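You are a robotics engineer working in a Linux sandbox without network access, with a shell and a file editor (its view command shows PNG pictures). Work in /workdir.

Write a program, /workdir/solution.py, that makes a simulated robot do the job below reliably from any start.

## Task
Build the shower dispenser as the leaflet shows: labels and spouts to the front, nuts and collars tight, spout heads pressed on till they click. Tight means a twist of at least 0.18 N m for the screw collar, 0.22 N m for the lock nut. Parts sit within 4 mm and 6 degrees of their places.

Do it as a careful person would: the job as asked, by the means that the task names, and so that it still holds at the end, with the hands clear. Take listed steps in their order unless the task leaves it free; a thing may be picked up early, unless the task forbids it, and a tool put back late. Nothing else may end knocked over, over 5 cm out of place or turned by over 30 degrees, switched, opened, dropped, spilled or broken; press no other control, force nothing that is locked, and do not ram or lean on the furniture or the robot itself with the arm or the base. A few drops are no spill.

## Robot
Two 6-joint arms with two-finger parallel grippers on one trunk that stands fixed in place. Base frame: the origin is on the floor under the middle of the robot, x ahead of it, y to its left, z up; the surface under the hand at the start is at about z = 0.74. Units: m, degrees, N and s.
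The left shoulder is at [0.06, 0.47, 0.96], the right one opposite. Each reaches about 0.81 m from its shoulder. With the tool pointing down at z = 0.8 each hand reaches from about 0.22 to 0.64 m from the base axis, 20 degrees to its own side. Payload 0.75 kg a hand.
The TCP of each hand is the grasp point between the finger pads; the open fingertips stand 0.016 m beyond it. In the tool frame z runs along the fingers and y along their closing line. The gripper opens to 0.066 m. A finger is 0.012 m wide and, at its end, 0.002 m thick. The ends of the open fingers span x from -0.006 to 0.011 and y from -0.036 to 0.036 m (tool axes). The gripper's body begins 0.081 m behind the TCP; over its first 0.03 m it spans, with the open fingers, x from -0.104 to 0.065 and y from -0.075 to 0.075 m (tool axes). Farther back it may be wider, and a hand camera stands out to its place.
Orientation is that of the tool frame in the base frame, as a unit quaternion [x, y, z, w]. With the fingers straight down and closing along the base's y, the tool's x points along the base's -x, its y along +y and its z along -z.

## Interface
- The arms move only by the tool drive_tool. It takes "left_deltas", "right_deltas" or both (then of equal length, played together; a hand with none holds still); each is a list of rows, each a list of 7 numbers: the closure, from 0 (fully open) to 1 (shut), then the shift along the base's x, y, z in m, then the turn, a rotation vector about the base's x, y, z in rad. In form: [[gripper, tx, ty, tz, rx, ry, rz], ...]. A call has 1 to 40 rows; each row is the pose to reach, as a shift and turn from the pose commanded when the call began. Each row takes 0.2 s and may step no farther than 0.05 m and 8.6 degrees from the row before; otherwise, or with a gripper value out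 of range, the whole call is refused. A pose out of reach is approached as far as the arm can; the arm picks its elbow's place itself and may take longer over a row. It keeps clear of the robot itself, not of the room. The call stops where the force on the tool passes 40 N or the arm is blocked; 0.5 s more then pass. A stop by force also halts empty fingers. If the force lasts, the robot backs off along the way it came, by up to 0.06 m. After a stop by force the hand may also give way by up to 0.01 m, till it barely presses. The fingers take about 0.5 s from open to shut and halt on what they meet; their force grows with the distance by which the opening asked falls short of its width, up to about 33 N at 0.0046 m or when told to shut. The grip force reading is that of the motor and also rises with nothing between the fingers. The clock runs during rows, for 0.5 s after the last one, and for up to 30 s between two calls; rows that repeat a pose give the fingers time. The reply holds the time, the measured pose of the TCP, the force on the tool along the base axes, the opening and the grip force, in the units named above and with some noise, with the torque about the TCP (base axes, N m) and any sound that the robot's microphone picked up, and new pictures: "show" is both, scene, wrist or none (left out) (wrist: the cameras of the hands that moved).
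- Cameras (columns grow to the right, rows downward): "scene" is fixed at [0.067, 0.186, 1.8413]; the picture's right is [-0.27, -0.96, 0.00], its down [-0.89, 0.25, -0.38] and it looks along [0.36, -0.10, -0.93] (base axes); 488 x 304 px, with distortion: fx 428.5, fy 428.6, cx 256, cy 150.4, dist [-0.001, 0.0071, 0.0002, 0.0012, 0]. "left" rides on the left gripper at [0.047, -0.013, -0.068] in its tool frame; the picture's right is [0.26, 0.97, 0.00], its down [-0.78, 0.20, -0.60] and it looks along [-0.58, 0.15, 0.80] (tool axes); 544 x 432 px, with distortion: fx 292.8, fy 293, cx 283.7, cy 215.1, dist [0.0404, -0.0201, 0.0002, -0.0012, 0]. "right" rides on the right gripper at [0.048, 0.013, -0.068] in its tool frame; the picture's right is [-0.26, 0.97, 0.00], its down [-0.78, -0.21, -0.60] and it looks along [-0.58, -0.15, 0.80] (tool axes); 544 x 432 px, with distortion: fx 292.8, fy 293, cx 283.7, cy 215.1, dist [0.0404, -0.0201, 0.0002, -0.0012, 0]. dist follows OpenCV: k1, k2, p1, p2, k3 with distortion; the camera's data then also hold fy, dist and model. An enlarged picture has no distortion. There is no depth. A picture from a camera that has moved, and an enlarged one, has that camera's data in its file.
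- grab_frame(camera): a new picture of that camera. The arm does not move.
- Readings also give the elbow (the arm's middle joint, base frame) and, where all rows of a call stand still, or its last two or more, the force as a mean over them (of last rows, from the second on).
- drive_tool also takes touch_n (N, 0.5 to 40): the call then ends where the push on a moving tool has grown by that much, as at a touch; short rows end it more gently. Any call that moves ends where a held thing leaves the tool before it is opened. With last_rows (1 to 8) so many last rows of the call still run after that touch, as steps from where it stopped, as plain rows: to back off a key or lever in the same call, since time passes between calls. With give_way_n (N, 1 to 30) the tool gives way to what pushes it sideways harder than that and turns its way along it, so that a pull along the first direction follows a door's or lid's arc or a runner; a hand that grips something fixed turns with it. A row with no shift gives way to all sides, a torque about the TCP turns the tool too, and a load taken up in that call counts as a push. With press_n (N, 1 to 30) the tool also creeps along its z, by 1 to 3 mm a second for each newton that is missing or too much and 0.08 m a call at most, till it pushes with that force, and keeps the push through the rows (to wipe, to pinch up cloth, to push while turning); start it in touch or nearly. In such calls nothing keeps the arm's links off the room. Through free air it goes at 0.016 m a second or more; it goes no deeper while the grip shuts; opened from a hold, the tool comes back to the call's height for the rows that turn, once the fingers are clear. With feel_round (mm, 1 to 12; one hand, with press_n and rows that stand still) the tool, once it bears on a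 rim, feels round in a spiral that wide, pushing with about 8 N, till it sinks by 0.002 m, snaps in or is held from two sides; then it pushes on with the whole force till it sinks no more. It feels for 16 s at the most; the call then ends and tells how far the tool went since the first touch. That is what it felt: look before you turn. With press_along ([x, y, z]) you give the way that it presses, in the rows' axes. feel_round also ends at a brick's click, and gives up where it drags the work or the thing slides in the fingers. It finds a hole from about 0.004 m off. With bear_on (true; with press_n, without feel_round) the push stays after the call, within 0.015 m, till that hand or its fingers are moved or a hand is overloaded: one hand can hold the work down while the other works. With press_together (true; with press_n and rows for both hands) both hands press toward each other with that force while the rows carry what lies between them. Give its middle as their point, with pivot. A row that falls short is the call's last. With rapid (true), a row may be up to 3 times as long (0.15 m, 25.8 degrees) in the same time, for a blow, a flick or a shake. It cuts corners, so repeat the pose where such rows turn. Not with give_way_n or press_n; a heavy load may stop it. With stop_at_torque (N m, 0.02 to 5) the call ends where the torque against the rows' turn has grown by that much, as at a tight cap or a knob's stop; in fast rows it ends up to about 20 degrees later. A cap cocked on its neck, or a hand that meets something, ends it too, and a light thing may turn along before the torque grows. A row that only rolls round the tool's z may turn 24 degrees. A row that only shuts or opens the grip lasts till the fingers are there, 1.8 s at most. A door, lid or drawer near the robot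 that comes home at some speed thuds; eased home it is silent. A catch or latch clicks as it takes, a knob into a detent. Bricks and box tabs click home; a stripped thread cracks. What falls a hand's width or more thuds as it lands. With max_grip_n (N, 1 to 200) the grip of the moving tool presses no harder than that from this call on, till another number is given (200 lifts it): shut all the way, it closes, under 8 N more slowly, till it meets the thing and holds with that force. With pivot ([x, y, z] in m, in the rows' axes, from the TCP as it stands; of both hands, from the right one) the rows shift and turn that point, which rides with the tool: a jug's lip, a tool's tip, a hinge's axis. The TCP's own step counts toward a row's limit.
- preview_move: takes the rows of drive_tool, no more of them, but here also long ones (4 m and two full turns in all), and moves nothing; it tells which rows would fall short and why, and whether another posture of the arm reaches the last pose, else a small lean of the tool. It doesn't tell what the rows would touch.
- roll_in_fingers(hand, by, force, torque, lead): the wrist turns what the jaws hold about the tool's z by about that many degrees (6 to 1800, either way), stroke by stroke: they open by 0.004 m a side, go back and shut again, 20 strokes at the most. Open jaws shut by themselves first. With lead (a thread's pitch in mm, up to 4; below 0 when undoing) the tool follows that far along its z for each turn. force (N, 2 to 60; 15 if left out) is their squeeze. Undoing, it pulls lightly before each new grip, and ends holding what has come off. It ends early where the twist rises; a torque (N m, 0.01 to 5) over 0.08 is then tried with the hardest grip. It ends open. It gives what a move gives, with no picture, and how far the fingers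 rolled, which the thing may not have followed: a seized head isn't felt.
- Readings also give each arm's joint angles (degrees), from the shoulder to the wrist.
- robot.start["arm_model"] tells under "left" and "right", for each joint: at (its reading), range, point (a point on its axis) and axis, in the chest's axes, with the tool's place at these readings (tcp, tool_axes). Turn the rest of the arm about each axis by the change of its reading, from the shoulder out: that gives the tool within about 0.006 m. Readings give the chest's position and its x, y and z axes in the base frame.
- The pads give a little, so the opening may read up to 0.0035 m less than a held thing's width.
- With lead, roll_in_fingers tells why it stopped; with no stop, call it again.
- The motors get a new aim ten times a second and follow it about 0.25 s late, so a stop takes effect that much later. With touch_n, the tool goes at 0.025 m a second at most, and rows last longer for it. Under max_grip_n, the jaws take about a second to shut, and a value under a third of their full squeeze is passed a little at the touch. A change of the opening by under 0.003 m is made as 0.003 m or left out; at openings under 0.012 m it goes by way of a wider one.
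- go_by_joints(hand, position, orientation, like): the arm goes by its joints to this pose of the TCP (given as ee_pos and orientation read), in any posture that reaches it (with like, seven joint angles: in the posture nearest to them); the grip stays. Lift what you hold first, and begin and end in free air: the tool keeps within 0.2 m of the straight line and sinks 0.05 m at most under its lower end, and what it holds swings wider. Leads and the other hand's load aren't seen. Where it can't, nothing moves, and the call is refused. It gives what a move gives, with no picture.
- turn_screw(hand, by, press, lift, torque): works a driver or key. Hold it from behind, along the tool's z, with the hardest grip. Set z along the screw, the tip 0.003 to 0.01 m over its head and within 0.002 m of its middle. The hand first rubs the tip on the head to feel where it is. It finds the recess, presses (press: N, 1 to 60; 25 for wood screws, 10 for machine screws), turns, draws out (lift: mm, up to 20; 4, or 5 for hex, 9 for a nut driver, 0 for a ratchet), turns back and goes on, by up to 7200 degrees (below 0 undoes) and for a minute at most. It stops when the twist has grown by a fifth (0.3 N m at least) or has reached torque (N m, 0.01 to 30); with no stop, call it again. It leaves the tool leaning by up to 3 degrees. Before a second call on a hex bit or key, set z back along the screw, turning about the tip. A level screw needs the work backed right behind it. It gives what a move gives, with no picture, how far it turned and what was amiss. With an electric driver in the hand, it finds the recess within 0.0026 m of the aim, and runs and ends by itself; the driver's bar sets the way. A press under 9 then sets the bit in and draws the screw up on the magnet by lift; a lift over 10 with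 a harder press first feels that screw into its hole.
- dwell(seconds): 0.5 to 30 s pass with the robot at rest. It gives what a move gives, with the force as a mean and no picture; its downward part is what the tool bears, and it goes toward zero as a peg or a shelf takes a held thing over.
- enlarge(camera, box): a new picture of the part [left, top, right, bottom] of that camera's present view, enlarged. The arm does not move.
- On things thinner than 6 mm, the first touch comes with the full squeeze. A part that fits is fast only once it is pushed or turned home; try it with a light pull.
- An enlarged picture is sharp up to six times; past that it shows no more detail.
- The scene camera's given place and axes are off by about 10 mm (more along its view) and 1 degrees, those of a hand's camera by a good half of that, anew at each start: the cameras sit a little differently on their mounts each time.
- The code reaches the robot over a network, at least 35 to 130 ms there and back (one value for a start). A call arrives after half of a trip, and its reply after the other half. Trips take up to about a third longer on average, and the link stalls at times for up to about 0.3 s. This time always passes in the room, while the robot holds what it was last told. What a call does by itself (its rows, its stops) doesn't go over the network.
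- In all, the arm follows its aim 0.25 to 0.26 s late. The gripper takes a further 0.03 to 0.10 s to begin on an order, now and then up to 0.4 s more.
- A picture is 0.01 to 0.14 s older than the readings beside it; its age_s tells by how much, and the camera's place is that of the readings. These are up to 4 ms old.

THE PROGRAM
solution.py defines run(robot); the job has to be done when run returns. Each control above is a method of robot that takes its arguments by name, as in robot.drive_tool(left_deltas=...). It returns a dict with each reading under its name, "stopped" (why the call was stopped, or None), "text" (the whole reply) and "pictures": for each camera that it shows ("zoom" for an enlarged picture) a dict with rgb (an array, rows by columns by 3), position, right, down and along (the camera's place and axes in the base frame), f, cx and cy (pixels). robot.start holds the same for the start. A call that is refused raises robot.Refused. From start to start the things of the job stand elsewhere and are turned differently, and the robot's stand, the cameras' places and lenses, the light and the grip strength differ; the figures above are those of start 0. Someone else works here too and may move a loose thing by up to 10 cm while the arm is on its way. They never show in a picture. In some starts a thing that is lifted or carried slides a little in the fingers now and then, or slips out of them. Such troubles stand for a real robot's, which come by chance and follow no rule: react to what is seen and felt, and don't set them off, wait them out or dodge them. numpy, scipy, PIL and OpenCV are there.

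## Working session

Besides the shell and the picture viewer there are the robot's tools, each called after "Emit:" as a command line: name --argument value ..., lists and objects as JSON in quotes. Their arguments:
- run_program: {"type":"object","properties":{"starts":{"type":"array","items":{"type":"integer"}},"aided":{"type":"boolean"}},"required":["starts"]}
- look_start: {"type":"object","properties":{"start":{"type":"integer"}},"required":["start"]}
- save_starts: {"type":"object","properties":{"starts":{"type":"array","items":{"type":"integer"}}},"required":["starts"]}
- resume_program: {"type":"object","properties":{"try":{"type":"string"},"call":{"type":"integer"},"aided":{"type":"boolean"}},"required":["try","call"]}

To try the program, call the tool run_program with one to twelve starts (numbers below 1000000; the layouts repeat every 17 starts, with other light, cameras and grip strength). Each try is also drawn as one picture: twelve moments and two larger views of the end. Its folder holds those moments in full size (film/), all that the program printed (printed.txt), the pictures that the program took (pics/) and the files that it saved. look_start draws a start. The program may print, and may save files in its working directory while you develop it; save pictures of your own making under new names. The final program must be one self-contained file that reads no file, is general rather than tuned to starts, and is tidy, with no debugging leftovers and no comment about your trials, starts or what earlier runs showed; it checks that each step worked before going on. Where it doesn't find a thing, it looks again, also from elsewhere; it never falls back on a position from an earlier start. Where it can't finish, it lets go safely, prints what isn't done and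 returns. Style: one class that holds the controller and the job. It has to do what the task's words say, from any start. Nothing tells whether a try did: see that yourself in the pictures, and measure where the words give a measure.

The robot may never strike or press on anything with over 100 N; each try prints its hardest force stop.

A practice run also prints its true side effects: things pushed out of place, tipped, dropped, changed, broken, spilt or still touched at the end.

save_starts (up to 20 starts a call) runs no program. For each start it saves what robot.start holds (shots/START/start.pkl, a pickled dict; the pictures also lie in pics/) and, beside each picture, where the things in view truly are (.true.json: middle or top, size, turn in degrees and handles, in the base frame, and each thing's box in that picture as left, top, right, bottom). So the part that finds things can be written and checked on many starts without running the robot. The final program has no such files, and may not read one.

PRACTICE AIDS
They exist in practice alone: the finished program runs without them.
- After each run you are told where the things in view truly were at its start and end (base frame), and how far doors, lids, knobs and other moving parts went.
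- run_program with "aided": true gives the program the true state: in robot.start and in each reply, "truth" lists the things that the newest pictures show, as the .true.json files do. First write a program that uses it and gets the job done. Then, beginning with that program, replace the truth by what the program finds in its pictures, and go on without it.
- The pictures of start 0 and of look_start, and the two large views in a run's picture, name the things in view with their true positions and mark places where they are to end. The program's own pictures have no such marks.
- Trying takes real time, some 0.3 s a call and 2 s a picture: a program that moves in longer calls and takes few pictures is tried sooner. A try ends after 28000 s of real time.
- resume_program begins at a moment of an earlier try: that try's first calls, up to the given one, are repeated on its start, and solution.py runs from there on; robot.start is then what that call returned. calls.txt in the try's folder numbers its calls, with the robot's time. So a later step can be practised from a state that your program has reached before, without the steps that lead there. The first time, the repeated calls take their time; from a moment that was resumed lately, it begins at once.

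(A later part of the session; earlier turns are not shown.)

```bash
cd /workdir; cat src/f_room.py src/g_find.py src/h_ctrl.py
```

```text
# ---------------------------------------------------------------- keeping clear

def capsule(start, end, first, last=None):
    """Balls (x, y, z, radius), in metres, along a stretch given in millimetres."""
    start, end = np.r_[start, first], np.r_[end, first if last is None else last]
    balls, share = [], 0.0
    while share < 1:
        balls.append(start + share * (end - start))
        share += max(3, 1.1 * balls[-1][3]) / max(norm((end - start)[:3]), 1)
    return np.array(balls + [end]) * MM


FINGER_BALLS = np.r_[capsule((8.5, 1, 15), (18, 15, -42), 1, 13), capsule((0.5, 1, 15), (-17, 15, -48), 1, 13),
                     capsule((4.5, 1, 15), (0, 15, -45), 1, 13), capsule((-10, 17, -62), (10, 17, -62), 15)]
BODY_BALLS = np.r_[capsule((-9, -62, -85), (-9, 62, -85), 21), capsule((9, -62, -85), (9, 62, -85), 21),
                   capsule((-14, 0, -108), (-52, 0, -122), 32, 19), capsule((-92, 0, -114), (-76, 0, -121), 32),
                   capsule((51, -12, -83), (51, 12, -83), 18), capsule((0, 0, -145), (0, 0, -200), 45)]


def arm_balls(hand, joints, opening):
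    """Balls that cover the fingers, the gripper and the forearm at these true joint angles."""
    elbow, wrist, tool, _ = chain(hand, joints)
    finger = FINGER_BALLS + (0, opening / 2, 0, 0)
    balls = np.r_[finger, finger * (1, -1, 1, 1), BODY_BALLS]
    balls[:, :3] = apply(tool, balls[:, :3])
    return np.r_[balls, np.c_[np.linspace(wrist, elbow, 8), np.full(8, 0.045)]]


def shape_balls(shape, pose):
    """Small balls over a part's outline."""
    points = np.r_[shape.points[::2], shape.flanks[::4, :3]]
    return np.c_[apply(pose, points), np.r_[np.zeros(len(shape.points[::2])), shape.flanks[::4, 3]]]


def distances(shape, points):
    """How far points in the shape's frame lie outside its solids."""
    boxes, rods, points = shape.boxes, shape.rods, points[:, None]
    beyond = np.maximum(boxes[:, 0] - points, points - boxes[:, 1])
    radial = np.linalg.norm(points[..., :2] - rods[:, :2], axis=-1) - rods[:, 2]
    axial = np.maximum(rods[:, 3] - points[..., 2], points[..., 2] - rods[:, 4])
    beyond = np.concatenate([beyond, np.stack([radial, axial, np.full_like(axial, -1)], -1)], 1)
    return (np.linalg.norm(np.maximum(beyond, 0), axis=-1) + np.minimum(beyond.max(-1), 0)).min(1)


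def clearances(balls, things, enough=0.025):
    """The room between each ball and the nearest of the things, up to enough."""
    room = np.full(len(balls), enough)
    for one in things:
        local = (balls[:, :3] - one.pose[:3, 3]) @ one.pose[:3, :3]
        near = np.maximum(one.shape.low - local, local - one.shape.high).max(1) < balls[:, 3] + enough
        if near.any():
            room[near] = np.minimum(room[near], distances(one.shape, local[near]) - balls[near, 3])
    return room


def crowding(balls, things):
    """A cost that grows as the balls near the things; endless where they touch."""
    room = clearances(balls, things, 0.012)
    if room.min() < 0:
        return np.inf
    return float(np.clip(balls[:, 3] / 0.02, 0.05, 1) @ (1 - room / 0.012) ** 2)


def strain(joints):
    """A cost that grows as the elbow or the wrist straightens and as joints near their limits."""
    if joints is None or joints[2] < 25 * DEG:
        return np.inf
    spare = np.minimum(joints - JOINT_LOW, JOINT_HIGH - joints).min() / DEG
    return sum(max(0.0, short) ** 2 for short in ((50 - joints[2] / DEG) / 16, (35 - joints[4] / DEG) / 15,
                                                  (18 - spare) / 12))
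# ---------------------------------------------------------------- finding things on the table

def level_grid(middle, half, cell):
    """The places of a grid on the table: rows run along x, columns along y."""
    axes = [centre + np.arange(-round(size / cell), round(size / cell) + 1) * cell for centre, size in zip(middle, half)]
    return np.stack(np.meshgrid(*axes, indexing="ij"), -1)


def from_above(view, grid, height, blur=0.7):
    """The picture's colours laid on a level grid, and where the picture shows that grid."""
    pixels = pixels_of(view, np.concatenate([grid, np.full_like(grid[..., :1], height)], -1))
    return colours(view, pixels, blur), shows(view, pixels)


def rough_base(view):
    """The score and pose of the best match for the base's dark outline."""
    cell = 3 * MM
    grid = level_grid((0.48, 0), (0.33, 0.55), cell)
    picture, seen = from_above(view, grid, TABLE + 0.01)
    if seen.sum() < 500:
        return 0.0, None
    grey = picture.mean(2)
    dark = np.clip((0.7 - grey / np.percentile(grey[seen], 65)) / 0.2, 0, 1)
    votes = np.where(seen, 2 * dark - 1, 0).astype(np.float32)
    around = level_grid((0, 0), (0.2, 0.2), cell) / MM
    matches = []
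    for yaw in np.arange(-24, 25, 3) * DEG:
        x, y = np.moveaxis(around @ turn_z(yaw)[:2, :2], -1, 0)
        inside = (abs(x + 37) < 74) & (abs(y) < 151)
        beside = ~inside & (x > -127) & (x < 37) & (abs(y) < 170)
        scores = cv2.filter2D(votes, -1, inside / inside.sum() - 0.6 * beside / beside.sum(), borderType=0)
        matches.append((float(scores.max()), *grid.reshape(-1, 2)[scores.argmax()], yaw))
    score, x, y, yaw = max(matches)
    return score, flat(x, y, yaw)
# ---------------------------------------------------------------- the controller and the job

class Setback(Exception):
    """A step did not work out."""


class DispenserJob:
    """Drives the two arms, keeps track of where things are, and builds the dispenser."""

    def __init__(self, robot):
        self.robot = robot
        self.reply, self.joints = None, {}
        self.loads = {hand: None for hand in HANDS}
        self.note(robot.start)
        self.aims = {hand: self.joints[hand] - JOINT_SAG for hand in HANDS}
        self.closures = {hand: 0.0 for hand in HANDS}
        self.errors = {hand: np.zeros(len(ERROR_SPREAD)) for hand in HANDS}
        self.drifts = {hand: np.zeros(6) for hand in HANDS}
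        self.mounts = {}
        for hand in HANDS:
            picture = robot.start["pictures"][hand]
            camera = frame(picture["position"], np.c_[picture["right"], picture["down"], picture["along"]])
            self.mounts[hand] = inverse(forward(hand, self.joints[hand])) @ camera
        self.base = None
        self.sightings = []
        self.things = [thing("table", TABLE_TOP, flat(0, 0)), thing("platform", PLATFORM, flat(0, 0))]
        self.random = np.random.default_rng(0)

    # ------------------------------------------------------------ where the hands are

    def note(self, reply):
        if "left_ee_pos" in reply:
            self.reply = reply
            self.joints = {hand: read_joints(reply, hand) for hand in HANDS}
            for hand, load in self.loads.items():
                if load:
                    load.part.pose = self.tool(hand) @ load.hold
        return reply

    def true_joints(self, hand, joints):
        return joints + joint_errors(hand, joints, self.errors[hand]) + self.drifts[hand]

    def tool(self, hand, joints=None):
        """The tool's true pose at these readings."""
        return forward(hand, self.true_joints(hand, self.joints[hand] if joints is None else joints))

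    def opening(self, hand):
        return self.reply[hand + "_gripper_width"]

    def mount(self, hand):
        return self.mounts[hand] @ nudge(self.errors[hand][12:])

    def joints_for(self, hand, pose, like=None):
        """The readings at which the tool truly has this pose; None if it is out of reach."""
        joints = backward(hand, pose, like)
        if joints is None:
            return None
        joints = joints - joint_errors(hand, joints, self.errors[hand]) - self.drifts[hand]
        return joints if within_limits(joints) else None

    # ------------------------------------------------------------ moving

    def aims_along(self, hand, path):
        """Aims, a row apart, that lead the joints along a path, each ahead of its joint by the friction's play."""
        aims, last = [self.aims[hand]], self.joints[hand]
        for joints in path:
            moved = abs(joints - last) > 0.04 * DEG
            aim = np.where(moved, joints - JOINT_SAG + np.sign(joints - last) * JOINT_PLAY, aims[-1])
            last = np.where(moved, joints, last)
            aims += joint_path(hand, aims[-1], aim, 0.042)
        return aims

    def drive(self, paths, free=True, **options):
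        """Follow paths of joint readings; free says that the hands end up touching nothing."""
        aims = {hand: self.aims_along(hand, path) for hand, path in paths.items()}
        length = max(len(each) for each in aims.values())
        for first in range(0, length - 1, 40):
            for hand, each in aims.items():
                poses = [forward(hand, aim) for aim in (each + each[-1:] * (length - len(each)))[first:first + 41]]
                options[hand + "_deltas"] = [
                    [self.closures[hand], *(pose - poses[0])[:3, 3].tolist(), *rotvec(pose @ inverse(poses[0])).tolist()]
                    for pose in poses[1:]]
            reply = self.note(self.robot.drive_tool(**options))
            if reply["stopped"]:
                break
        for hand, path in paths.items():
            aim = aims[hand][-1] + free * LEARNING * (self.joints[hand] - path[-1])
            rest = self.joints[hand] - JOINT_SAG
            play = 0 if reply["stopped"] else JOINT_PLAY + 0.15 * DEG if free else np.pi
            self.aims[hand] = np.clip(aim, rest - play, rest + play)
        return reply

    def swing(self, goals, **options):
        """Move one or both hands by their joints to these readings."""
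        count = max(len(joint_path(hand, self.joints[hand], goal)) for hand, goal in goals.items())
        return self.drive({hand: joint_path(hand, self.joints[hand], goal, count=count) + [goal]
                           for hand, goal in goals.items()}, **options)

    def set_fingers(self, openings, **options):
        for hand, opening in openings.items():
            self.closures[hand] = float(np.clip(1 - opening / FULL_OPENING, 0, 1))
        return self.drive({hand: [self.joints[hand]] * 3 for hand in openings}, free=False, **options)

    # ------------------------------------------------------------ looking

    def look(self, hand, box=None):
        """A picture from this hand's camera, or an enlarged part of it."""
        if box is None:
            picture = self.note(self.robot.grab_frame(camera=hand))["pictures"][hand]
        else:
            picture = self.robot.enlarge(camera=hand, box=[int(side) for side in box])["pictures"]["zoom"]
        return self.locate_view(make_view(picture, hand, self.joints[hand], self.opening(hand)))

    def locate_view(self, view):
        view.camera = self.tool(view.hand, view.joints) @ self.mount(view.hand)
        mask_fingers(view, self.mounts[view.hand])
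        return view

    def viewpoint(self, hand, point, axes, distance, slope=(-0.02, -0.42)):
        """The pose with these axes from which the camera shows a point at this distance and slope."""
        spot = apply(self.mount(hand), unit(np.r_[slope, 1.0]) * distance)
        return frame(point - axes @ spot, axes)

    # ------------------------------------------------------------ calibration

    def sight_base(self, view, spread, guess=None):
        """Fit the base in a picture; a good fit is kept for the calibration."""
        guess = self.base if guess is None else guess
        eye = view.camera[:3, 3]
        fit = fit_edges([(view, lambda values: visible_edges(BASE, guess @ nudge(values), eye),
                          lambda values: inverse(view.camera) @ guess @ nudge(values))], spread, 200)
        if fit.share < 0.45 or fit.count < 250:
            return None
        seen = inverse(view.camera) @ guess @ nudge(fit.values)
        covariance = 30 * np.linalg.inv(fit.information) + np.diag(np.r_[[0.2 * MM] * 3, [0.05 * DEG] * 3] ** 2)
        pose = view.camera @ seen
        slopes = np.kron(np.eye(2), pose[:3, :3].T) @ jacobian(view.hand, view.joints, pose[:3, 3])
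        covariance += slopes @ slopes.T * (0.1 * DEG) ** 2
        self.sightings.append(SimpleNamespace(hand=view.hand, joints=view.joints, seen=seen,
                                              weights=np.linalg.cholesky(np.linalg.inv(covariance)).T))
        return pose

    def calibrate(self):
        """Find the base's place and the arms' errors that explain all sightings of the base."""
        size = len(ERROR_SPREAD)
        prior = np.r_[np.zeros(3), np.tile(ERROR_SPREAD ** -2.0, 2)]
        self.drifts = {hand: np.zeros(6) for hand in HANDS}
        for _ in range(6):
            information = np.diag(prior + 1e-6)
            push = -prior * np.r_[np.zeros(3), self.errors["left"], self.errors["right"]]
            for sighting in self.sightings:
                hand, joints = sighting.hand, sighting.joints
                pose = self.tool(hand, joints) @ self.mount(hand) @ sighting.seen
                local = np.kron(np.eye(2), pose[:3, :3].T)
                by_joint = local @ jacobian(hand, joints + self.errors[hand][:6], pose[:3, 3])
                slopes = np.zeros((6, len(prior)))
                slopes[:, :3] = -local[:, [0, 1, 5]]
                first = 3 + size * HANDS.index(hand)
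                slopes[:, first:first + size] = np.c_[by_joint, by_joint * weight_torques(hand, joints),
                                                      carry_over(inverse(sighting.seen))]
                slopes, miss = sighting.weights @ slopes, sighting.weights @ gap(pose, self.base)
                trust = (1 + miss @ miss / 25) ** -0.5
                information += trust * slopes.T @ slopes
                push += trust * miss @ slopes
            step = np.linalg.solve(information, push)
            self.base = flat(*(self.base[:2, 3] + step[:2]), yaw_of(self.base) + step[2])
            for hand, change in zip(HANDS, step[3:].reshape(2, size)):
                self.errors[hand] = self.errors[hand] + change

    def find_mounts(self):
        """Find where the cameras truly sit on the grippers."""
        self.swing({hand: self.joints_for(hand, frame((0.5, SIDE[hand] * 0.5, 1.08), tool_axes())) for hand in HANDS})
        views = []
        for opening in (0.034, 0.05, FULL_OPENING):
            self.set_fingers({hand: opening for hand in HANDS})
            views += [self.look(hand) for hand in HANDS]
        for hand in HANDS:
            self.mounts[hand], _ = find_mount([view for view in views if view.hand == hand], self.mounts[hand])

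    def park_joints(self, hand):
        return self.joints_for(hand, frame((0.3, SIDE[hand] * 0.47, 1.08), tool_axes()))

    def first_sight(self, hand):
        """Look for the base from above the table's middle until a picture shows it well."""
        side = SIDE[hand]
        wide = np.r_[8 * MM, 8 * MM, 12 * MM, 2.5 * DEG, 2.5 * DEG, 2 * DEG]
        spots = [(0.45, 0.0), (0.45, 0.1 * side), (0.5, -0.08 * side), (0.4, 0.2 * side), (0.55, 0.1 * side)]
        if self.base is not None:
            spots.insert(0, apply(self.base, (-0.035, 0, 0))[:2])
        for _ in range(8):
            spot = np.r_[spots.pop(0), TABLE]
            spots.append(spot[:2] + (0.02, 0.03 * side))
            poses = [self.viewpoint(hand, spot, tool_axes(-side * 12 * DEG, lean * DEG, -side * 60 * DEG), 0.38)
                     for lean in range(0, 60, 5)]
            goals = [self.joints_for(hand, pose) for pose in poses]
            self.swing({hand: next(goal for goal in goals if goal is not None and goal[2] > 30 * DEG)})
            view = self.look(hand)
            score, guess = rough_base(view)
            if score < 0.5:
                continue
            pose = self.sight_base(view, wide, guess) if score > 1.0 else None
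            if pose is not None:
                self.base = flat(*pose[:2, 3], yaw_of(pose)) if self.base is None else self.base
                self.calibrate()
                return
            spots.insert(0, apply(guess, (-0.035, 0, 0))[:2])
        raise RuntimeError("the dispenser's base was not found")
```

```bash
cd /workdir; cat src/i_move.py src/j_work.py
```

```text
    # ------------------------------------------------------------ finding a way

    def obstacles(self, hand):
        load = self.loads[hand]
        return [one for one in self.things if not load or one is not load.part]

    def room(self, hand, joints):
        """The least room that the arm and its load have at these readings."""
        balls, load = arm_balls(hand, self.true_joints(hand, joints), self.opening(hand)), self.loads[hand]
        if load:
            balls = np.r_[balls, shape_balls(load.part.shape, self.tool(hand, joints) @ load.hold)]
        return clearances(balls, self.obstacles(hand)).min()

    def stretch(self, hand, start, end):
        """Readings from start to end; a load stays upright on the way. None where that cannot be."""
        if not self.loads[hand]:
            return joint_path(hand, start, end)
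        first, last = self.tool(hand, start), self.tool(hand, end)
        wrists = [apply(pose, (0, 0, -TOOL_LENGTH)) for pose in (first, last)]
        yaw = yaw_of(last @ inverse(first))
        rest = rotvec(turn_z(-yaw) @ (last @ inverse(first))[:3, :3])
        for swing in (yaw, yaw - np.sign(yaw) * 2 * np.pi):
            count = 1 + int(max(norm(wrists[1] - wrists[0]) + 0.15 * abs(swing), 0.3 * (abs(swing) + norm(rest))) / 0.028)
            path = [start]
            for share in np.arange(1, count + 1) / count:
                axes = turn_z(share * swing) @ turn(share * rest) @ first[:3, :3]
                wrist = wrists[0] + share * (wrists[1] - wrists[0])
                joints = self.joints_for(hand, frame(wrist + TOOL_LENGTH * axes[:, 2], axes), path[-1])
                if joints is None or abs(joints - path[-1]).max() > 20 * DEG:
                    break
                path.append(joints)
            if len(path) > count and abs(path[-1] - end).max() < 2 * DEG:
                return path[1:-1] + [end]
        return None

    def lifted(self, hand, joints, height, aside=(0, 0, 0), yaw=0.0):
        """The readings with the tool raised to a height, drawn toward the shoulder where it must be."""
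        pose = self.tool(hand, joints)
        pose = frame(pose[:3, 3] + aside + max(0.0, height - pose[2, 3]) * UP, turn_z(yaw) @ pose[:3, :3])
        inward = unit((shoulder_of(hand) - pose[:3, 3]) * (1, 1, 0))
        for pull in np.arange(0, 0.2, 0.01):
            found = self.joints_for(hand, shifted(pose, pull * inward), joints)
            if found is not None and found[2] > 24 * DEG:
                return found
        return None

    def route(self, hand, goal):
        """A path of readings to the goal that keeps clear of everything."""
        start = self.joints[hand]
        ends = [(self.tool(hand, joints), self.room(hand, joints)) for joints in (start, goal)]

        def is_clear(joints):
            pose = self.tool(hand, joints)
            aways = [(norm((pose - end)[:3, 3]) + 0.05 * norm((pose - end)[:3, :3]), room) for end, room in ends]
            return self.room(hand, joints) > min([0.02] + [room - 2 * MM + 0.12 * away for away, room in aways])

        def detours():
            yield []
            for height in np.arange(min(end[2, 3] for end, _ in ends) + 0.04, 1.16, 0.04):
                yield [self.lifted(hand, joints, height) for joints in (start, goal)]
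            for _ in range(300):
                height, aside = self.random.uniform(0.9, 1.2), self.random.normal(0, (0.07, 0.1, 0))
                middle = self.lifted(hand, (start, goal)[self.random.integers(2)], height, aside, self.random.normal())
                raised = [self.lifted(hand, joints, self.random.uniform(height - 0.15, height)) for joints in (start, goal)]
                yield [raised[0], middle, raised[1]]

        for stops in detours():
            if any(stop is None for stop in stops) or not all(is_clear(stop) for stop in stops):
                continue
            corners = [start] + stops + [goal]
            pieces = [self.stretch(hand, *pair) for pair in zip(corners, corners[1:])]
            if None in pieces:
                continue
            path = [joints for piece in pieces for joints in piece + piece[-1:]]
            if all(is_clear(joints) and is_clear((joints + before) / 2) for before, joints in zip([start] + path, path)):
                return path
        raise Setback("no clear way for the %s arm" % hand)

    def travel(self, hand, goal):
        """Go round everything to a pose or to joint readings."""
        goal = self.joints_for(hand, goal) if goal.ndim == 2 else goal
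        if goal is None:
            raise Setback("out of the %s arm's reach" % hand)
        if self.drive({hand: self.route(hand, goal)})["stopped"]:
            raise Setback("the %s arm was stopped on its way" % hand)

    def line_to(self, hand, pose, step, start=None):
        """Readings along a straight line to a pose."""
        joints = self.joints[hand] if start is None else start
        first = self.tool(hand, joints)
        move = gap(first, pose)
        count, path = 1 + int(max(norm(move[:3]), 0.3 * norm(move[3:])) / step), []
        for share in np.arange(1, count + 1) / count:
            joints = self.joints_for(hand, first @ nudge(share * move), joints)
            if joints is None:
                raise Setback("out of the %s arm's reach" % hand)
            path.append(joints)
        return path

    def glide(self, hand, pose, step=0.015, **options):
        path = self.line_to(hand, pose, step)
        return self.drive({hand: path + path[-1:]}, **options)

    def steady(self, hand, pose, point, tolerance, tries=4):
        """Go to a pose again until a point of the tool stands over its place within the tolerance."""
        for _ in range(tries):
            miss = apply(self.tool(hand), point) - apply(pose, point)
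            if norm(miss * (1, 1, 0.6)) < tolerance:
                break
            self.glide(hand, pose)

    def park(self, hand):
        if abs(self.joints[hand] - self.park_joints(hand)).max() > 5 * DEG:
            self.travel(hand, self.park_joints(hand))

    # ------------------------------------------------------------ choosing grasps

    def grasp_options(self, part, place, slack, keys=None, quick=False):
        """The cost, the best azimuth and the opening of every grasp that a hand can make on the part at this place."""
        sort, options = part.sort, {}
        near = [one for one in self.things if one is not part
                and distances(one.shape, apply(inverse(one.pose), place.pose[None, :3, 3]))[0] < 0.33]
        near.append(thing(part.name, part.shape, place.pose))
        for hand, (index, way), lean in itertools.product(HANDS, enumerate(sort.grips), LEANS):
            for azimuth in way.azimuths:
                key = (hand, index, lean, azimuth % sort.period)
                if keys is not None and key not in keys:
                    continue
                pose = place.pose @ grasp_pose(way, azimuth, lean)
                cost, bound = way.cost + (lean / 45) ** 2, options.get(key, (np.inf,))[0]
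                steps = []
                for shift in ((place.depth + HOVER) * UP, 0, -0.03 * pose[:3, 2], -STAND_OFF * pose[:3, 2]):
                    steps.append(self.joints_for(hand, shifted(pose, shift), steps[0] if steps else None))
                    cost += strain(steps[-1]) / 3
                    if cost >= bound:
                        break
                for joints in steps:
                    if not quick and cost < bound:
                        balls = arm_balls(hand, self.true_joints(hand, joints), gape(way, slack))
                        cost += crowding(balls, near) / 2
                if cost < bound:
                    options[key] = (cost, azimuth, gape(way, slack))
        return options

    def table_rests(self, part):
        """Free places on the table where a part can be set down for another grasp."""
        others = [one for one in self.things if one is not part and one.name != "table"]
        rests = []
        for _ in range(1500):
            x, y = self.base[:2, 3] + self.random.uniform((-0.22, -0.42), (0.1, 0.42))
            pose = flat(x, y, self.random.uniform(-np.pi, np.pi))
            if x > 0.22 and clearances(shape_balls(part.shape, pose), others).min() > 0.02:
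                rests.append(berth(pose))
        return rests[:160]

    def plan_leg(self, part, goal, rests=None):
        """The next carry that brings a part toward its goal: straight there, or to a rest on the way."""
        def best_leg(starts, ends, place):
            legs = [SimpleNamespace(cost=starts[key][0] + ends[key][0], hand=key[0], way=part.sort.grips[key[1]],
                                    lean=key[2], azimuth=starts[key][1], gape=starts[key][2],
                                    end_azimuth=ends[key][1], place=place)
                    for key in starts if key in ends]
            return min(legs, key=lambda leg: leg.cost, default=SimpleNamespace(cost=np.inf))

        def relay(rest, quick):
            options = self.grasp_options(part, rest, WIDE_SLACK, starts.keys() | ends.keys(), quick)
            leg = best_leg(starts, options, rest)
            leg.cost += RELAY_COST + min(best_leg(options, ends, goal).cost,
                                         40 + 50 * norm((rest.pose - goal.pose)[:2, 3]))
            return leg

        starts = self.grasp_options(part, part, WIDE_SLACK)
        for key, (cost, *rest) in self.grasp_options(part, part, NARROW_SLACK).items():
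            starts.setdefault(key, (cost + 2, *rest))
        ends = self.grasp_options(part, goal, NARROW_SLACK)
        legs = [best_leg(starts, ends, goal)]
        if starts and ends and legs[0].cost > RELAY_COST + 2:
            rests = self.table_rests(part) if rests is None else rests
            legs += [relay(rest, False) for rest in sorted(rests, key=lambda rest: relay(rest, True).cost)[:12]]
        leg = min(legs, key=lambda leg: leg.cost)
        if leg.cost == np.inf:
            raise Setback("no grasp found for the %s" % part.name)
        return leg
    # ------------------------------------------------------------ following parts in pictures

    def fit_thing(self, views, one, spread, about=None, guesses=60):
        """Fit a thing's edges; it may shift and turn about a frame, by default its own, with this spread."""
        about = one.pose if about is None else about
        inner = inverse(about) @ one.pose
        others = [(other.shape, other.pose) for other in self.things
                  if other is not one and other.name not in ("table", "leaflet")
                  and norm((other.pose - one.pose)[:2, 3]) < 0.3]

        def pose(values):
            return about @ nudge(values) @ inner

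        fit = fit_edges([(view, lambda values, view=view: visible_edges(one.shape, pose(values), view.camera[:3, 3], others),
                          lambda values, view=view: inverse(view.camera) @ pose(values)) for view in views],
                        spread, guesses)
        fit.pose = pose(fit.values)
        return fit

    def see_resting(self, hand, part, spread=4 * MM):
        """Look at a part that stands upright and note its pose; says whether it was seen."""
        turns = 0.01 * DEG if part.sort.period < 90 else spread / (0.03 + part.shape.high[1])
        fit = self.fit_thing([self.look(hand)], part, [spread, spread, 0.7 * MM, 0.2 * DEG, 0.2 * DEG, turns])
        if fit.share < 0.3:
            return False
        part.pose = flat(*fit.pose[:2, 3], yaw_of(fit.pose), fit.pose[2, 3])
        return True

    def see_load(self, hand):
        """Look how the part sits in the fingers."""
        load = self.loads[hand]
        if self.opening(hand) < load.width - 1.5 * MM:
            raise Setback("the %s slipped out" % load.part.name)
        view = self.look(hand)
        fit = self.fit_thing([view], load.part, [2 * MM, 0.7 * MM, 2 * MM, 1.5 * DEG, 3 * DEG, 1.5 * DEG],
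                             self.tool(hand) @ frame(load.way.pads), 100)
        if fit.share > 0.3:
            load.part.pose, load.hold = fit.pose, inverse(self.tool(hand)) @ fit.pose

    # ------------------------------------------------------------ picking and placing

    def pick(self, part, leg):
        hand, grasp = leg.hand, grasp_pose(leg.way, leg.azimuth, leg.lean)
        self.set_fingers({hand: leg.gape})
        self.travel(hand, part.pose @ grasp @ frame((0, 0, -STAND_OFF)))
        if not self.see_resting(hand, part):
            raise Setback("the %s is not where it was" % part.name)
        pose = part.pose @ grasp
        self.glide(hand, pose @ frame((0, 0, -0.025)))
        self.glide(hand, pose, 8 * MM)
        self.steady(hand, pose, leg.way.pads, 1.2 * MM, 2)
        self.set_fingers({hand: 0})
        width = self.opening(hand)
        if not max(0.4 * MM, leg.way.width - 5 * MM) < width < leg.way.width + 2.5 * MM:
            self.set_fingers({hand: leg.gape})
            self.glide(hand, pose @ frame((0, 0, -STAND_OFF)))
            raise Setback("the fingers missed the %s" % part.name)
        hold = inverse(self.tool(hand)) @ part.pose
        hold[1, 3] = inverse(grasp)[1, 3]
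        self.loads[hand] = SimpleNamespace(part=part, hold=hold, way=leg.way, width=width)
        self.glide(hand, shifted(pose, (part.depth + HOVER) * UP), 8 * MM)
        self.see_load(hand)

    def tool_for(self, hand, pose, height=0.0, aside=(0, 0)):
        """The tool's pose that puts the load at a pose, or so far above and beside it."""
        return shifted(pose, np.r_[aside, height]) @ inverse(self.loads[hand].hold)

    def insert(self, hand, pose, depth):
        """Lower the load to its seat; where it sticks on the way, lift it a little and try beside."""
        load = self.loads[hand]
        aside, clear = np.zeros(2), depth + 3 * MM
        for attempt in range(14):
            self.glide(hand, self.tool_for(hand, pose, clear, aside), 6 * MM)
            self.steady(hand, self.tool_for(hand, pose, clear, aside), load.hold[:3, 3], 0.6 * MM, 3)
            height = clear
            while True:
                aim = max(height - 10 * MM, -4 * MM)
                self.glide(hand, self.tool_for(hand, pose, aim, aside), 3 * MM, free=False)
                height = (load.part.pose - pose)[2, 3]
                if height < min(2 * MM, depth / 2 + 1 * MM):
                    return
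                if height > aim + 3 * MM:
                    break
            clear = height + 2.5 * MM
            aside = 0.6 * MM * np.sqrt(attempt + 1) * turn_z(2.4 * attempt)[:2, 0]
        raise Setback("the %s does not go into its place" % load.part.name)

    def let_go(self, hand):
        load, self.loads[hand] = self.loads[hand], None
        self.drive({hand: [self.joints[hand] + 0.05 * DEG * np.sign(self.aims[hand] + JOINT_SAG - self.joints[hand])] * 2},
                   free=False)
        self.set_fingers({hand: gape(load.way, NARROW_SLACK)})
        self.glide(hand, self.tool(hand) @ frame((0, 0, -0.03)), 8 * MM)
        self.glide(hand, self.tool(hand) @ frame((0, 0, 0.03 - STAND_OFF)))

    def carry(self, part, leg):
        hand, place = leg.hand, leg.place
        self.park(HANDS[1 - HANDS.index(hand)])
        self.pick(part, leg)
        pose = place.pose @ frame(axes=turn_z((leg.end_azimuth - leg.azimuth) * DEG))
        self.travel(hand, self.tool_for(hand, pose, place.depth + HOVER))
        self.see_load(hand)
        self.insert(hand, pose, place.depth)
        self.let_go(hand)
        part.pose, part.depth = pose, place.depth
        self.see_resting(hand, part, 2 * MM)
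        return gap(pose, part.pose)
```

```bash
cd /workdir; cat lib.py devjob.py; cat solution.py; echo ------; cat runs/008_start0/solution.py; echo -----; cat runs/010_start0/solution.py; ls runs
```

```text
import glob as _g,pickle,json,os,sys,time
_src="\n\n".join(open(_f).read() for _f in sorted(_g.glob("/workdir/src/*.py"))); import linecache as _lc; _lc.cache["SRC"]=(len(_src),None,_src.splitlines(True),"SRC"); exec(compile(_src,"SRC","exec"))
sys.path.insert(0,'/workdir')
from scipy.optimize import least_squares
from ld import gam,sheet
np.set_printoptions(linewidth=200,suppress=True)
def draw(v,pts,scale=1.5,g=0.6,col=(255,0,0),im=None):
    if im is None: im=cv2.resize(gam(v.rgb,g),None,fx=scale,fy=scale,interpolation=cv2.INTER_CUBIC)
    for u in pts:
        if abs(u).max()<5000: cv2.circle(im,tuple(np.round(((u+.5)*scale-.5)*16).astype(int)),14,col,-1,cv2.LINE_AA,4)
    return im
def truth(s):
    T={}
    for f in _g.glob(f'/workdir/shots/{s%17}/pics/*.true.json'):
        for t in json.load(open(f))['things']: T[(t['name'],tuple(t['centre']))]=t
    return list(T.values())
def pack(v):
    d=dict(vars(v)); d['rgb']=cv2.imencode('.png',v.rgb)[1]; d['blurred']={}; d['free']=None; return d
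def unpack(d):
    v=SimpleNamespace(**d); v.rgb=cv2.imdecode(d['rgb'],1); v.free=np.ones(v.rgb.shape[:2],np.uint8); v.blurred={}; return v
def f3(a,k=1): return np.round(np.asarray(a)*k,2)
def six(g): return np.round(np.asarray(g)*np.r_[[1e3]*3,[1/DEG]*3],2)
def freefit(views,build,place,G,gsig,n_pose,psig,iters=6,reach0=6,groups=None,spacing=4,ps=None,wid0=2.5,others=None):
    """joint fit of named geometry G (build(ns)->pieces) and per-group pose values; place(v,p)->model in camera"""
    global steps_along
    keep_steps=steps_along
    steps_along=lambda l,sp:(np.arange(max(2,round(round(l+.137,-1)/sp)))+.5)/max(2,round(round(l+.137,-1)/sp))
    groups=groups or list(range(len(views))); ng=max(groups)+1
    g0=np.array(list(G.values()),float); g=g0.copy(); ps=np.zeros((ng,n_pose)) if ps is None else ps.copy(); k=len(g)
    gs=np.array([gsig.get(n,gsig['*']) for n in G]); mk=lambda g:sample_shape(build(SimpleNamespace(**dict(zip(G,g)))),spacing)
    for it in range(iters):
        wid=max(0.7,wid0*0.7**it)
        H=np.zeros((k+ng*n_pose,)*2); b=np.zeros(len(H)); S=mk(g); Sd=[mk(g+1e-3*e) for e in np.eye(k)]; sh=[]
        for v,gi in zip(views,groups):
            M=place(v,ps[gi]); eye=inverse(M)[:3,3]
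            pts,ways=shape_edges(S,eye); px=project(v,apply(M,pts))
            keep=shows(v,px)&~hidden_by(S,pts,eye)
            if keep.sum()<3: sh.append(0); continue
            runs=(project(v,apply(M,pts+ways/2))-project(v,apply(M,pts-ways/2)))[keep]; n=unit(runs[:,::-1]*(1,-1)); px=px[keep]
            J=np.zeros((len(px),k+n_pose))
            for a in range(k):
                q=shape_edges(Sd[a],eye)[0]
                if len(q)==len(pts): J[:,a]=((project(v,apply(M,q[keep]))-px)*n).sum(1)/1e-3
            for a in range(n_pose):
                J[:,k+a]=((project(v,apply(place(v,ps[gi]+1e-5*np.eye(n_pose)[a]),pts[keep]))-px)*n).sum(1)/1e-5
            off,st=edge_peaks(v,px,runs,n,int(max(reach0,3*wid))); v.blurred={}
            vote=st/(1+(off/wid)**2)**2; bi=vote.argmax(1); vote=vote[np.arange(len(bi)),bi]; off=off[np.arange(len(bi)),bi]
            ix=np.r_[np.arange(k),k+gi*n_pose+np.arange(n_pose)]; w=vote/max(1,wid**2)
            H[np.ix_(ix,ix)]+=(J.T*w)@J; b[ix]+=(w*off)@J; sh.append(vote.mean())
        pr=1/np.r_[gs,np.tile(psig,ng)]**2
        d=np.linalg.solve(H+np.diag(pr),b-pr*np.r_[g-g0,ps.ravel()])
        g+=d[:k]; ps+=d[k:].reshape(ng,n_pose)
    sd=np.sqrt(np.diag(np.linalg.inv(H+np.diag(pr))))[:k]; S=mk(g); steps_along=keep_steps
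    print('share',np.round(sh,2) if len(sh)<20 else np.mean(sh)); print(', '.join(f'{n}={a:.2f}'+('?' if s>.3 else '') for n,a,s in zip(G,g,sd)))
    return dict(zip(G,g)),ps,S
exec(open('/workdir/lib.py').read())
class Dev(DispenserJob):
    def __init__(s,robot):
        sys.stdout=open('log.txt','w',buffering=1); s.views=[]; s.t0=time.time(); s.tag=''; s.extra={}
        super().__init__(robot)
    def look(s,hand,box=None):
        v=super().look(hand,box); v.tag=s.tag; v.lag=s.aims[hand]+JOINT_SAG-s.joints[hand]; s.views.append(v); return v
    def zoom_at(s,hand,P,k):
        p=dict(cx=283.7,cy=215.1,f=292.8); c=apply(inverse(s.tool(hand)@s.mount(hand)),P)
        u=p['cx']+p['f']*c[0]/c[2]; v=p['cy']+p['f']*c[1]/c[2]; w,h=544/k/2,432/k/2
        u=np.clip(u,w,544-w); v=np.clip(v,h,432-h); return s.look(hand,[u-w,v-h,u+w,v+h])
    def save(s,name='x'):
        pickle.dump(dict(views=[pack(v) for v in s.views],sightings=s.sightings,mounts=s.mounts,errors=s.errors,base=s.base,extra=s.extra,rec=getattr(s.robot,'rec',None),moves=getattr(s,'moves',None)),open(name+'.pkl','wb'))
def loadx(path):
    D=pickle.load(open(_g.glob(path+'/x.pkl')[0],'rb')); D['views']=[unpack(d) for d in D['views']]; return D
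def which(robot):
    p=robot.start['left_ee_pos']+robot.start['right_ee_pos'] if isinstance(robot.start['left_ee_pos'],list) else np.r_[robot.start['left_ee_pos'],robot.start['right_ee_pos']]
    P=[pickle.load(open(f'/workdir/shots/{s}/start.pkl','rb')) for s in range(17)]
    return int(np.argmin([norm(np.r_[q['left_ee_pos'],q['right_ee_pos']]-p) for q in P]))
CORN=np.array([(x,y,z) for x in (-.104,.07) for y in (-.075,.075) for z in (-.06,-.13)]+[(0,-.035,.016),(0,.035,.016)])
def offline(path):
    D=loadx(path); j=DispenserJob.__new__(DispenserJob); j.__dict__.update(D); j.drifts={h:np.zeros(6) for h in HANDS}; return j
KIND={'flask':FLASK,'sign':SIGN,'pan':PAN,'grid':GRID,'yoke':YOKE,'nut':NUT,'insert':PUMP,'collar':COLLAR,'head':HEAD}
def furnish(j,s,extra=()):
    """dev: things from the truth"""
    j.things=j.things[:2]+[thing('base',BASE,j.base),thing('leaflet',LEAFLET,j.base@frame((.19,0,0),turn_y(20*DEG)))]
    for t in truth(s):
        k=KIND[t['name'].split()[-1]]; P=flat(*t['centre'][:2],(t['yaw']+90)*DEG,{SIGN.name:.744,PUMP.name:.748,YOKE.name:.752}.get(k.name,.74))
        if k is HEAD: P=P@frame((.0165,0,0))
        p=thing(t['name'],k.shape,P,k); p.depth={SIGN.name:.01,PUMP.name:.119}.get(k.name,0.); j.things.append(p)
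    for k,x,y,a in extra: j.things.append(thing(k.name,k.shape,flat(x,y,a*DEG),k))
    for k,S in ((SIGN,SIGN_RACK),(PUMP,PUMP_RACK),(YOKE,YOKE_RESTS)):
        Q=[p.pose for p in j.things if p.sort is k]; c=np.mean([q[:2,3] for q in Q],0); j.things.append(thing(k.name+' rack',S,flat(*c,yaw_of(Q[0]))))
def parts(j,k): return [p for p in j.things if p.sort is k]
def legstr(l): return f'{l.hand[0]} g{round(l.way.width*1e3)} lean{l.lean} az{l.azimuth}>{l.end_azimuth} c{l.cost:.1f}'
class Count:
    def __init__(s,r,n=0): s.r=r; s.n=n; s.rec=[(n,'start',{},{a:b for a,b in r.start.items() if a not in('pictures','arm_model')})]; s.start=r.start; s.Refused=r.Refused
    def __getattr__(s,k):
        f=getattr(s.r,k)
        def g(**kw):
            s.n+=1; r=f(**kw)
            s.rec.append((s.n,k,kw,{a:b for a,b in r.items() if a!='pictures'})); return r
        return g
class Lab(Dev):
    def __init__(s,robot,resume=None):
        if resume is None: super().__init__(Count(robot)); s.npic=0; return
        sys.stdout=open('log.txt','w',buffering=1); s.__dict__.update(pickle.load(open(resume,'rb'))); s.views=[]; s.t0=time.time(); s.robot=Count(robot,s.ncall)
        K={k.name:k for k in KIND.values()}
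        for t in s.things:
            if t.sort is not None: t.sort=K[t.sort.name]; t.shape=t.sort.shape
    def mark(s,name):
        s.ncall=s.robot.n; d={k:v for k,v in s.__dict__.items() if k not in('robot','views')}; d['reply']={k:v for k,v in s.reply.items() if k!='pictures'}
        pickle.dump(d,open(f'{name}_{s.ncall}.ck','wb')); print('== MARK',name,s.ncall,round(time.time()-s.t0))
    def fit_thing(s,views,one,spread,about=None,guesses=60):
        f=super().fit_thing(views,one,spread,about,guesses); s.npic+=1; v=views[0]
        print(f'  fit#{s.npic} {one.name} {"rest" if about is None else "held"} share {f.share:.2f} n{f.count}',six(f.values))
        px=pixels_of(v,apply(f.pose,visible_edges(one.shape,f.pose,v.camera[:3,3])[0])); im=draw(v,px[shows(v,px)],1,.6)[::-1,::-1].copy()
        cv2.putText(im,f'{s.npic} {one.name} {f.share:.2f}',(5,20),0,.6,(255,255,0),2); cv2.imwrite(f'fit{s.npic:03d}.jpg',im[...,::-1]); v.fit=(s.npic,one.name,one.pose,f.pose,about,spread); return f
    def glide(s,hand,pose,step=.015,**o):
        r=super().glide(hand,pose,step,**o); L=s.loads[hand]; p=L.hold[:3,3] if L else np.array([.003,0,.009]); T=s.tool(hand)
        print(f'   {s.robot.n} glide{"" if o.get("free",True) else "*"} z{(apply(pose,p)[2]-TABLE)*1e3:.1f} miss',f3(apply(T,p)-apply(pose,p),1e3),'rot',f3(rotvec(T@inverse(pose))/DEG),'F',r[hand+'_ft_force'],r['stopped'] or ''); return r
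    def drive(s,paths,free=True,**o):
        b={h:(s.joints[h].copy(),s.aims[h].copy(),s.aims_along(h,paths[h])[-1]) for h in paths}; r=super().drive(paths,free,**o)
        for h in paths: s.moves.append(dict(n=s.robot.n,hand=h,q0=b[h][0],aim0=b[h][1],aim=b[h][2],path=np.array(paths[h]),q=s.joints[h].copy(),after=s.aims[h].copy(),free=free,stopped=r['stopped'],F=r[h+'_ft_force'],M=r[h+'_moment'],load=s.loads[h] and s.loads[h].part.name))
        return r
    moves=[]
    def set_fingers(s,o,**k):
        r=super().set_fingers(o,**k); print('   fingers',{h:(round(w*1e3),r[h+'_gripper_width'],r[h+'_grasp_force']) for h,w in o.items()}); return r
    def note(s,r):
        t=r.get('text','')
        if hasattr(s,'npic') and any(w in t for w in('click','thud','crack','sound','heard')): print('   TEXT',[l for l in t.splitlines() if any(w in l for w in('click','thud','crack','sound','heard'))])
        return super().note(r)
    def relink(s):
        for L in s.loads.values():
            if L: assert any(L.part is t for t in s.things)
    def at(s,x,y,z,d): return berth(s.base@frame(np.array([x,y,z])*MM),d*MM)
    def do(s,p,goal,rests=None):
        for k in range(3):
            try:
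                l=s.plan_leg(p,goal,rests); print(p.name,legstr(l)); print(' result',six(s.carry(p,l)))
                if l.place is goal: break
            except Setback as e:
                print(' SETBACK',e)
                for h in HANDS:
                    if s.loads[h]: s.let_go(h); k=9
                if k==9: break
        s.mark(p.name.replace(' ','_'))
def fits(run,ids,out='v/a.png',cols=4,scale=.7):
    d=_g.glob(f'/workdir/runs/{run:03d}_*')[0] if isinstance(run,int) else run
    sheet([cv2.imread(f'{d}/fit{i:03d}.jpg')[...,::-1] for i in ids],out,cols,scale)
def observe(j,h,P,want,d=.3,n=3000):
    """dev: put the idle camera at about this direction of view"""
    o=HANDS[1-HANDS.index(h)]; B=arm_balls(o,j.true_joints(o,j.joints[o]),.066); rng=np.random.default_rng(0); best=None
    for t in range(n):
        az=np.arctan2(want[1],want[0])+rng.normal()*.4
        M=j.viewpoint(h,P,tool_axes(az+rng.normal()*.3,rng.uniform(0,70)*DEG,az),d*rng.uniform(.9,1.3)); q=j.joints_for(h,M)
        if q is None or q[2]<30*DEG: continue
        c=norm(unit(P-(M@j.mount(h))[:3,3])-unit(np.array(want,float)))
        if best is not None and c>best[0] or j.room(h,q)<.02: continue
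        A=arm_balls(h,j.true_joints(h,q),.066)
        if (np.linalg.norm(A[:,None,:3]-B[None,:,:3],axis=2)-A[:,None,3]-B[None,:,3]).min()>.07: best=(c,q)
    j.travel(h,best[1])
def peek(j,h,P,k=6):
    v=j.zoom_at(h,P,k); j.npic+=1; cv2.imwrite(f'fit{j.npic:03d}.jpg',cv2.putText(gam(v.rgb)[::-1,::-1,::-1].copy(),f'{j.npic} c{j.robot.n}',(5,20),0,.6,(0,255,255),2)); print('  peek',j.npic)
exec(open('/workdir/devjob.py').read())
def run(robot):
    j=Lab(robot,'/workdir/runs/015_start0/s8_351.ck')
    try:
        h='right'; L=j.loads[h]; p=L.part; goal=j.at(0,-132,116.3,9); pose=goal.pose@frame(axes=turn_z(yaw_of(p.pose)-yaw_of(goal.pose)))
        P=apply(goal.pose,(0,0,.006)); observe(j,'left',P,(.7,-.7,-.1)); peek(j,'left',P)
        def turn_by(pose,deg,z,step=6,**o):
            path=[]; q=j.joints[h]; n=int(abs(deg)/step)
            for k in range(1,n+1):
                q=j.joints_for(h,j.tool_for(h,pose@frame(axes=turn_z(deg*DEG*k/n)),z),q); path.append(q)
            r=j.drive({h:path+path[-1:]*2},free=False,**o); end=pose@frame(axes=turn_z(deg*DEG)); g=gap(end,p.pose)
            print(j.robot.n,'turn',deg,'miss',six(g),'F',r[h+'_ft_force'],'M',r[h+'_moment'],'w',r[h+'_gripper_width'],r[h+'_grasp_force'],r['stopped']); return end
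        for f in (12,12,20,20,200,200):
            j.set_fingers({h:.036}); j.glide(h,j.tool_for(h,pose,.001)); j.steady(h,j.tool_for(h,pose,.001),L.way.pads,.001,3); j.set_fingers({h:0},max_grip_n=f)
            for k in range(3): pose=turn_by(pose,-30,0.)
            peek(j,'left',P)
            j.set_fingers({h:.036}); pose=turn_by(pose,90,.001,step=7); peek(j,'left',P)
    finally: j.save()
------
exec(open('/workdir/devjob.py').read())
def run(robot):
    j=Dev(robot); st=which(robot); rng=np.random.default_rng(st)
    try:
        j.find_mounts()
        def good(h,M):
            q=j.joints_for(h,M); c=apply(M,CORN)
            return q if q is not None and q[2]>26*DEG and c[:,2].min()>.92 and c[:,0].max()<j.base[0,3]+.13 and c[:,0].min()>.15 and M[2,3]<1.12 else None
        def go(h,q):
            P=joint_path(h,j.joints[h],q)
            if min(apply(j.tool(h,p),CORN)[:,2].min() for p in P)<.91: j.swing({h:j.joints_for(h,frame((.33,SIDE[h]*.2,1.05),tool_axes()))})
            j.swing({h:q},show='none')
        for h in HANDS:
            j.first_sight(h); print(h,'base',f3(j.base[:3,3],1e3),f3(j.errors[h][:6]/DEG))
            for k in range(18):
                for t in range(2000):
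                    P=apply(j.base,(-.03,rng.uniform(-.05,.1)*SIDE[h],.02)); d=P-shoulder_of(h); az=np.arctan2(d[1],d[0])
                    M=j.viewpoint(h,P,tool_axes(az+rng.uniform(-110,110)*DEG,rng.uniform(0,50)*DEG,az+rng.uniform(-50,50)*DEG),rng.uniform(.2,.36))
                    q=good(h,M)
                    if q is not None: break
                go(h,q); v=j.look(h); B=j.base.copy()
                p=j.sight_base(v,np.r_[[4*MM]*3,[1*DEG]*3])
                print(h,f3(q/DEG),None if p is None else six(gap(B,p)),round(time.time()-j.t0,1))
                if p is not None and (k<5 or k%4==1): j.calibrate()
            print(h,'base',f3(j.base[:3,3],1e3),f3(j.errors[h]/ERROR_SPREAD))
            if st==0:
                T=truth(0); seen=set()
                for t in T+[dict(name='lock nut',centre=[.215,-.235,.749],size=[.05,.05,.02])]:
                    P=np.array(t['centre']); n=t['name']
                    if (P[1]>0)!=(h=='left') or n in seen or 'yoke' in n or n.startswith(('cond','body wash flask','shampoo sign')): continue
                    seen.add(n); j.tag=n; d=P-shoulder_of(h); az=np.arctan2(d[1],d[0])
                    for el,a0 in ((80,0),(35,0),(35,70),(35,-70)):
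                        best=None
                        for t_ in range(1500):
                            M=j.viewpoint(h,P,tool_axes(az+rng.uniform(-130,130)*DEG,rng.uniform(0,60)*DEG,rng.uniform(-180,180)*DEG),rng.uniform(.2,.45))
                            q=good(h,M)
                            if q is None: continue
                            r=P-(M@j.mount(h))[:3,3]; w=np.array([np.cos(a0*DEG)*np.cos(el*DEG),np.sin(a0*DEG)*np.cos(el*DEG),-np.sin(el*DEG)])
                            c=norm(unit(r)-w)+norm(r)
                            if best is None or c<best[0]: best=(c,q,norm(r))
                        go(h,best[1]); j.set_fingers({h:FULL_OPENING}); j.zoom_at(h,P,float(np.clip(best[2]*432/293/(max(t['size'])*1.25+.02),1,6)))
                j.tag=''
            go(h,j.park_joints(h))
    finally: j.save()
-----
exec(open('/workdir/devjob.py').read())
def run(robot):
    j=Lab(robot)
    j.mounts,j.errors,j.base,j.sightings=pickle.load(open('/workdir/cal0.pkl','rb'))
    try:
        j.swing({h:j.park_joints(h) for h in HANDS})
        furnish(j,0,[(NUT,.215,-.235,0)]); j.mark('start')
        j.do(parts(j,PAN)[0],j.at(-80.1,0,6,6)); j.do(parts(j,GRID)[0],j.at(-80.1,0,8,16))
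        for i in (2,1,0): j.do([p for p in parts(j,SIGN) if p.name.startswith(PRODUCTS[i])][0],j.at(-42,POCKETS[i],26,10))
        for i in (2,1,0): j.do([p for p in parts(j,FLASK) if p.name.startswith(PRODUCTS[i])][0],j.at(0,POCKETS[i],6,30))
        j.do(parts(j,YOKE)[0],j.at(0,0,112.3,25))
    finally: j.save()
002_start0
003_start0
004_start0
005_start0
005_start1
005_start2
005_start3
005_start5
005_start6
006_start0
006_start1
006_start2
006_start3
006_start4
006_start5
006_start6
006_start7
006_start8
007_start0
008_start0
008_start3
008_start4
009_start0
010_start0
011_start0
012_start0
013_start0
014_start0
015_start0
016_start0
017_start0
```

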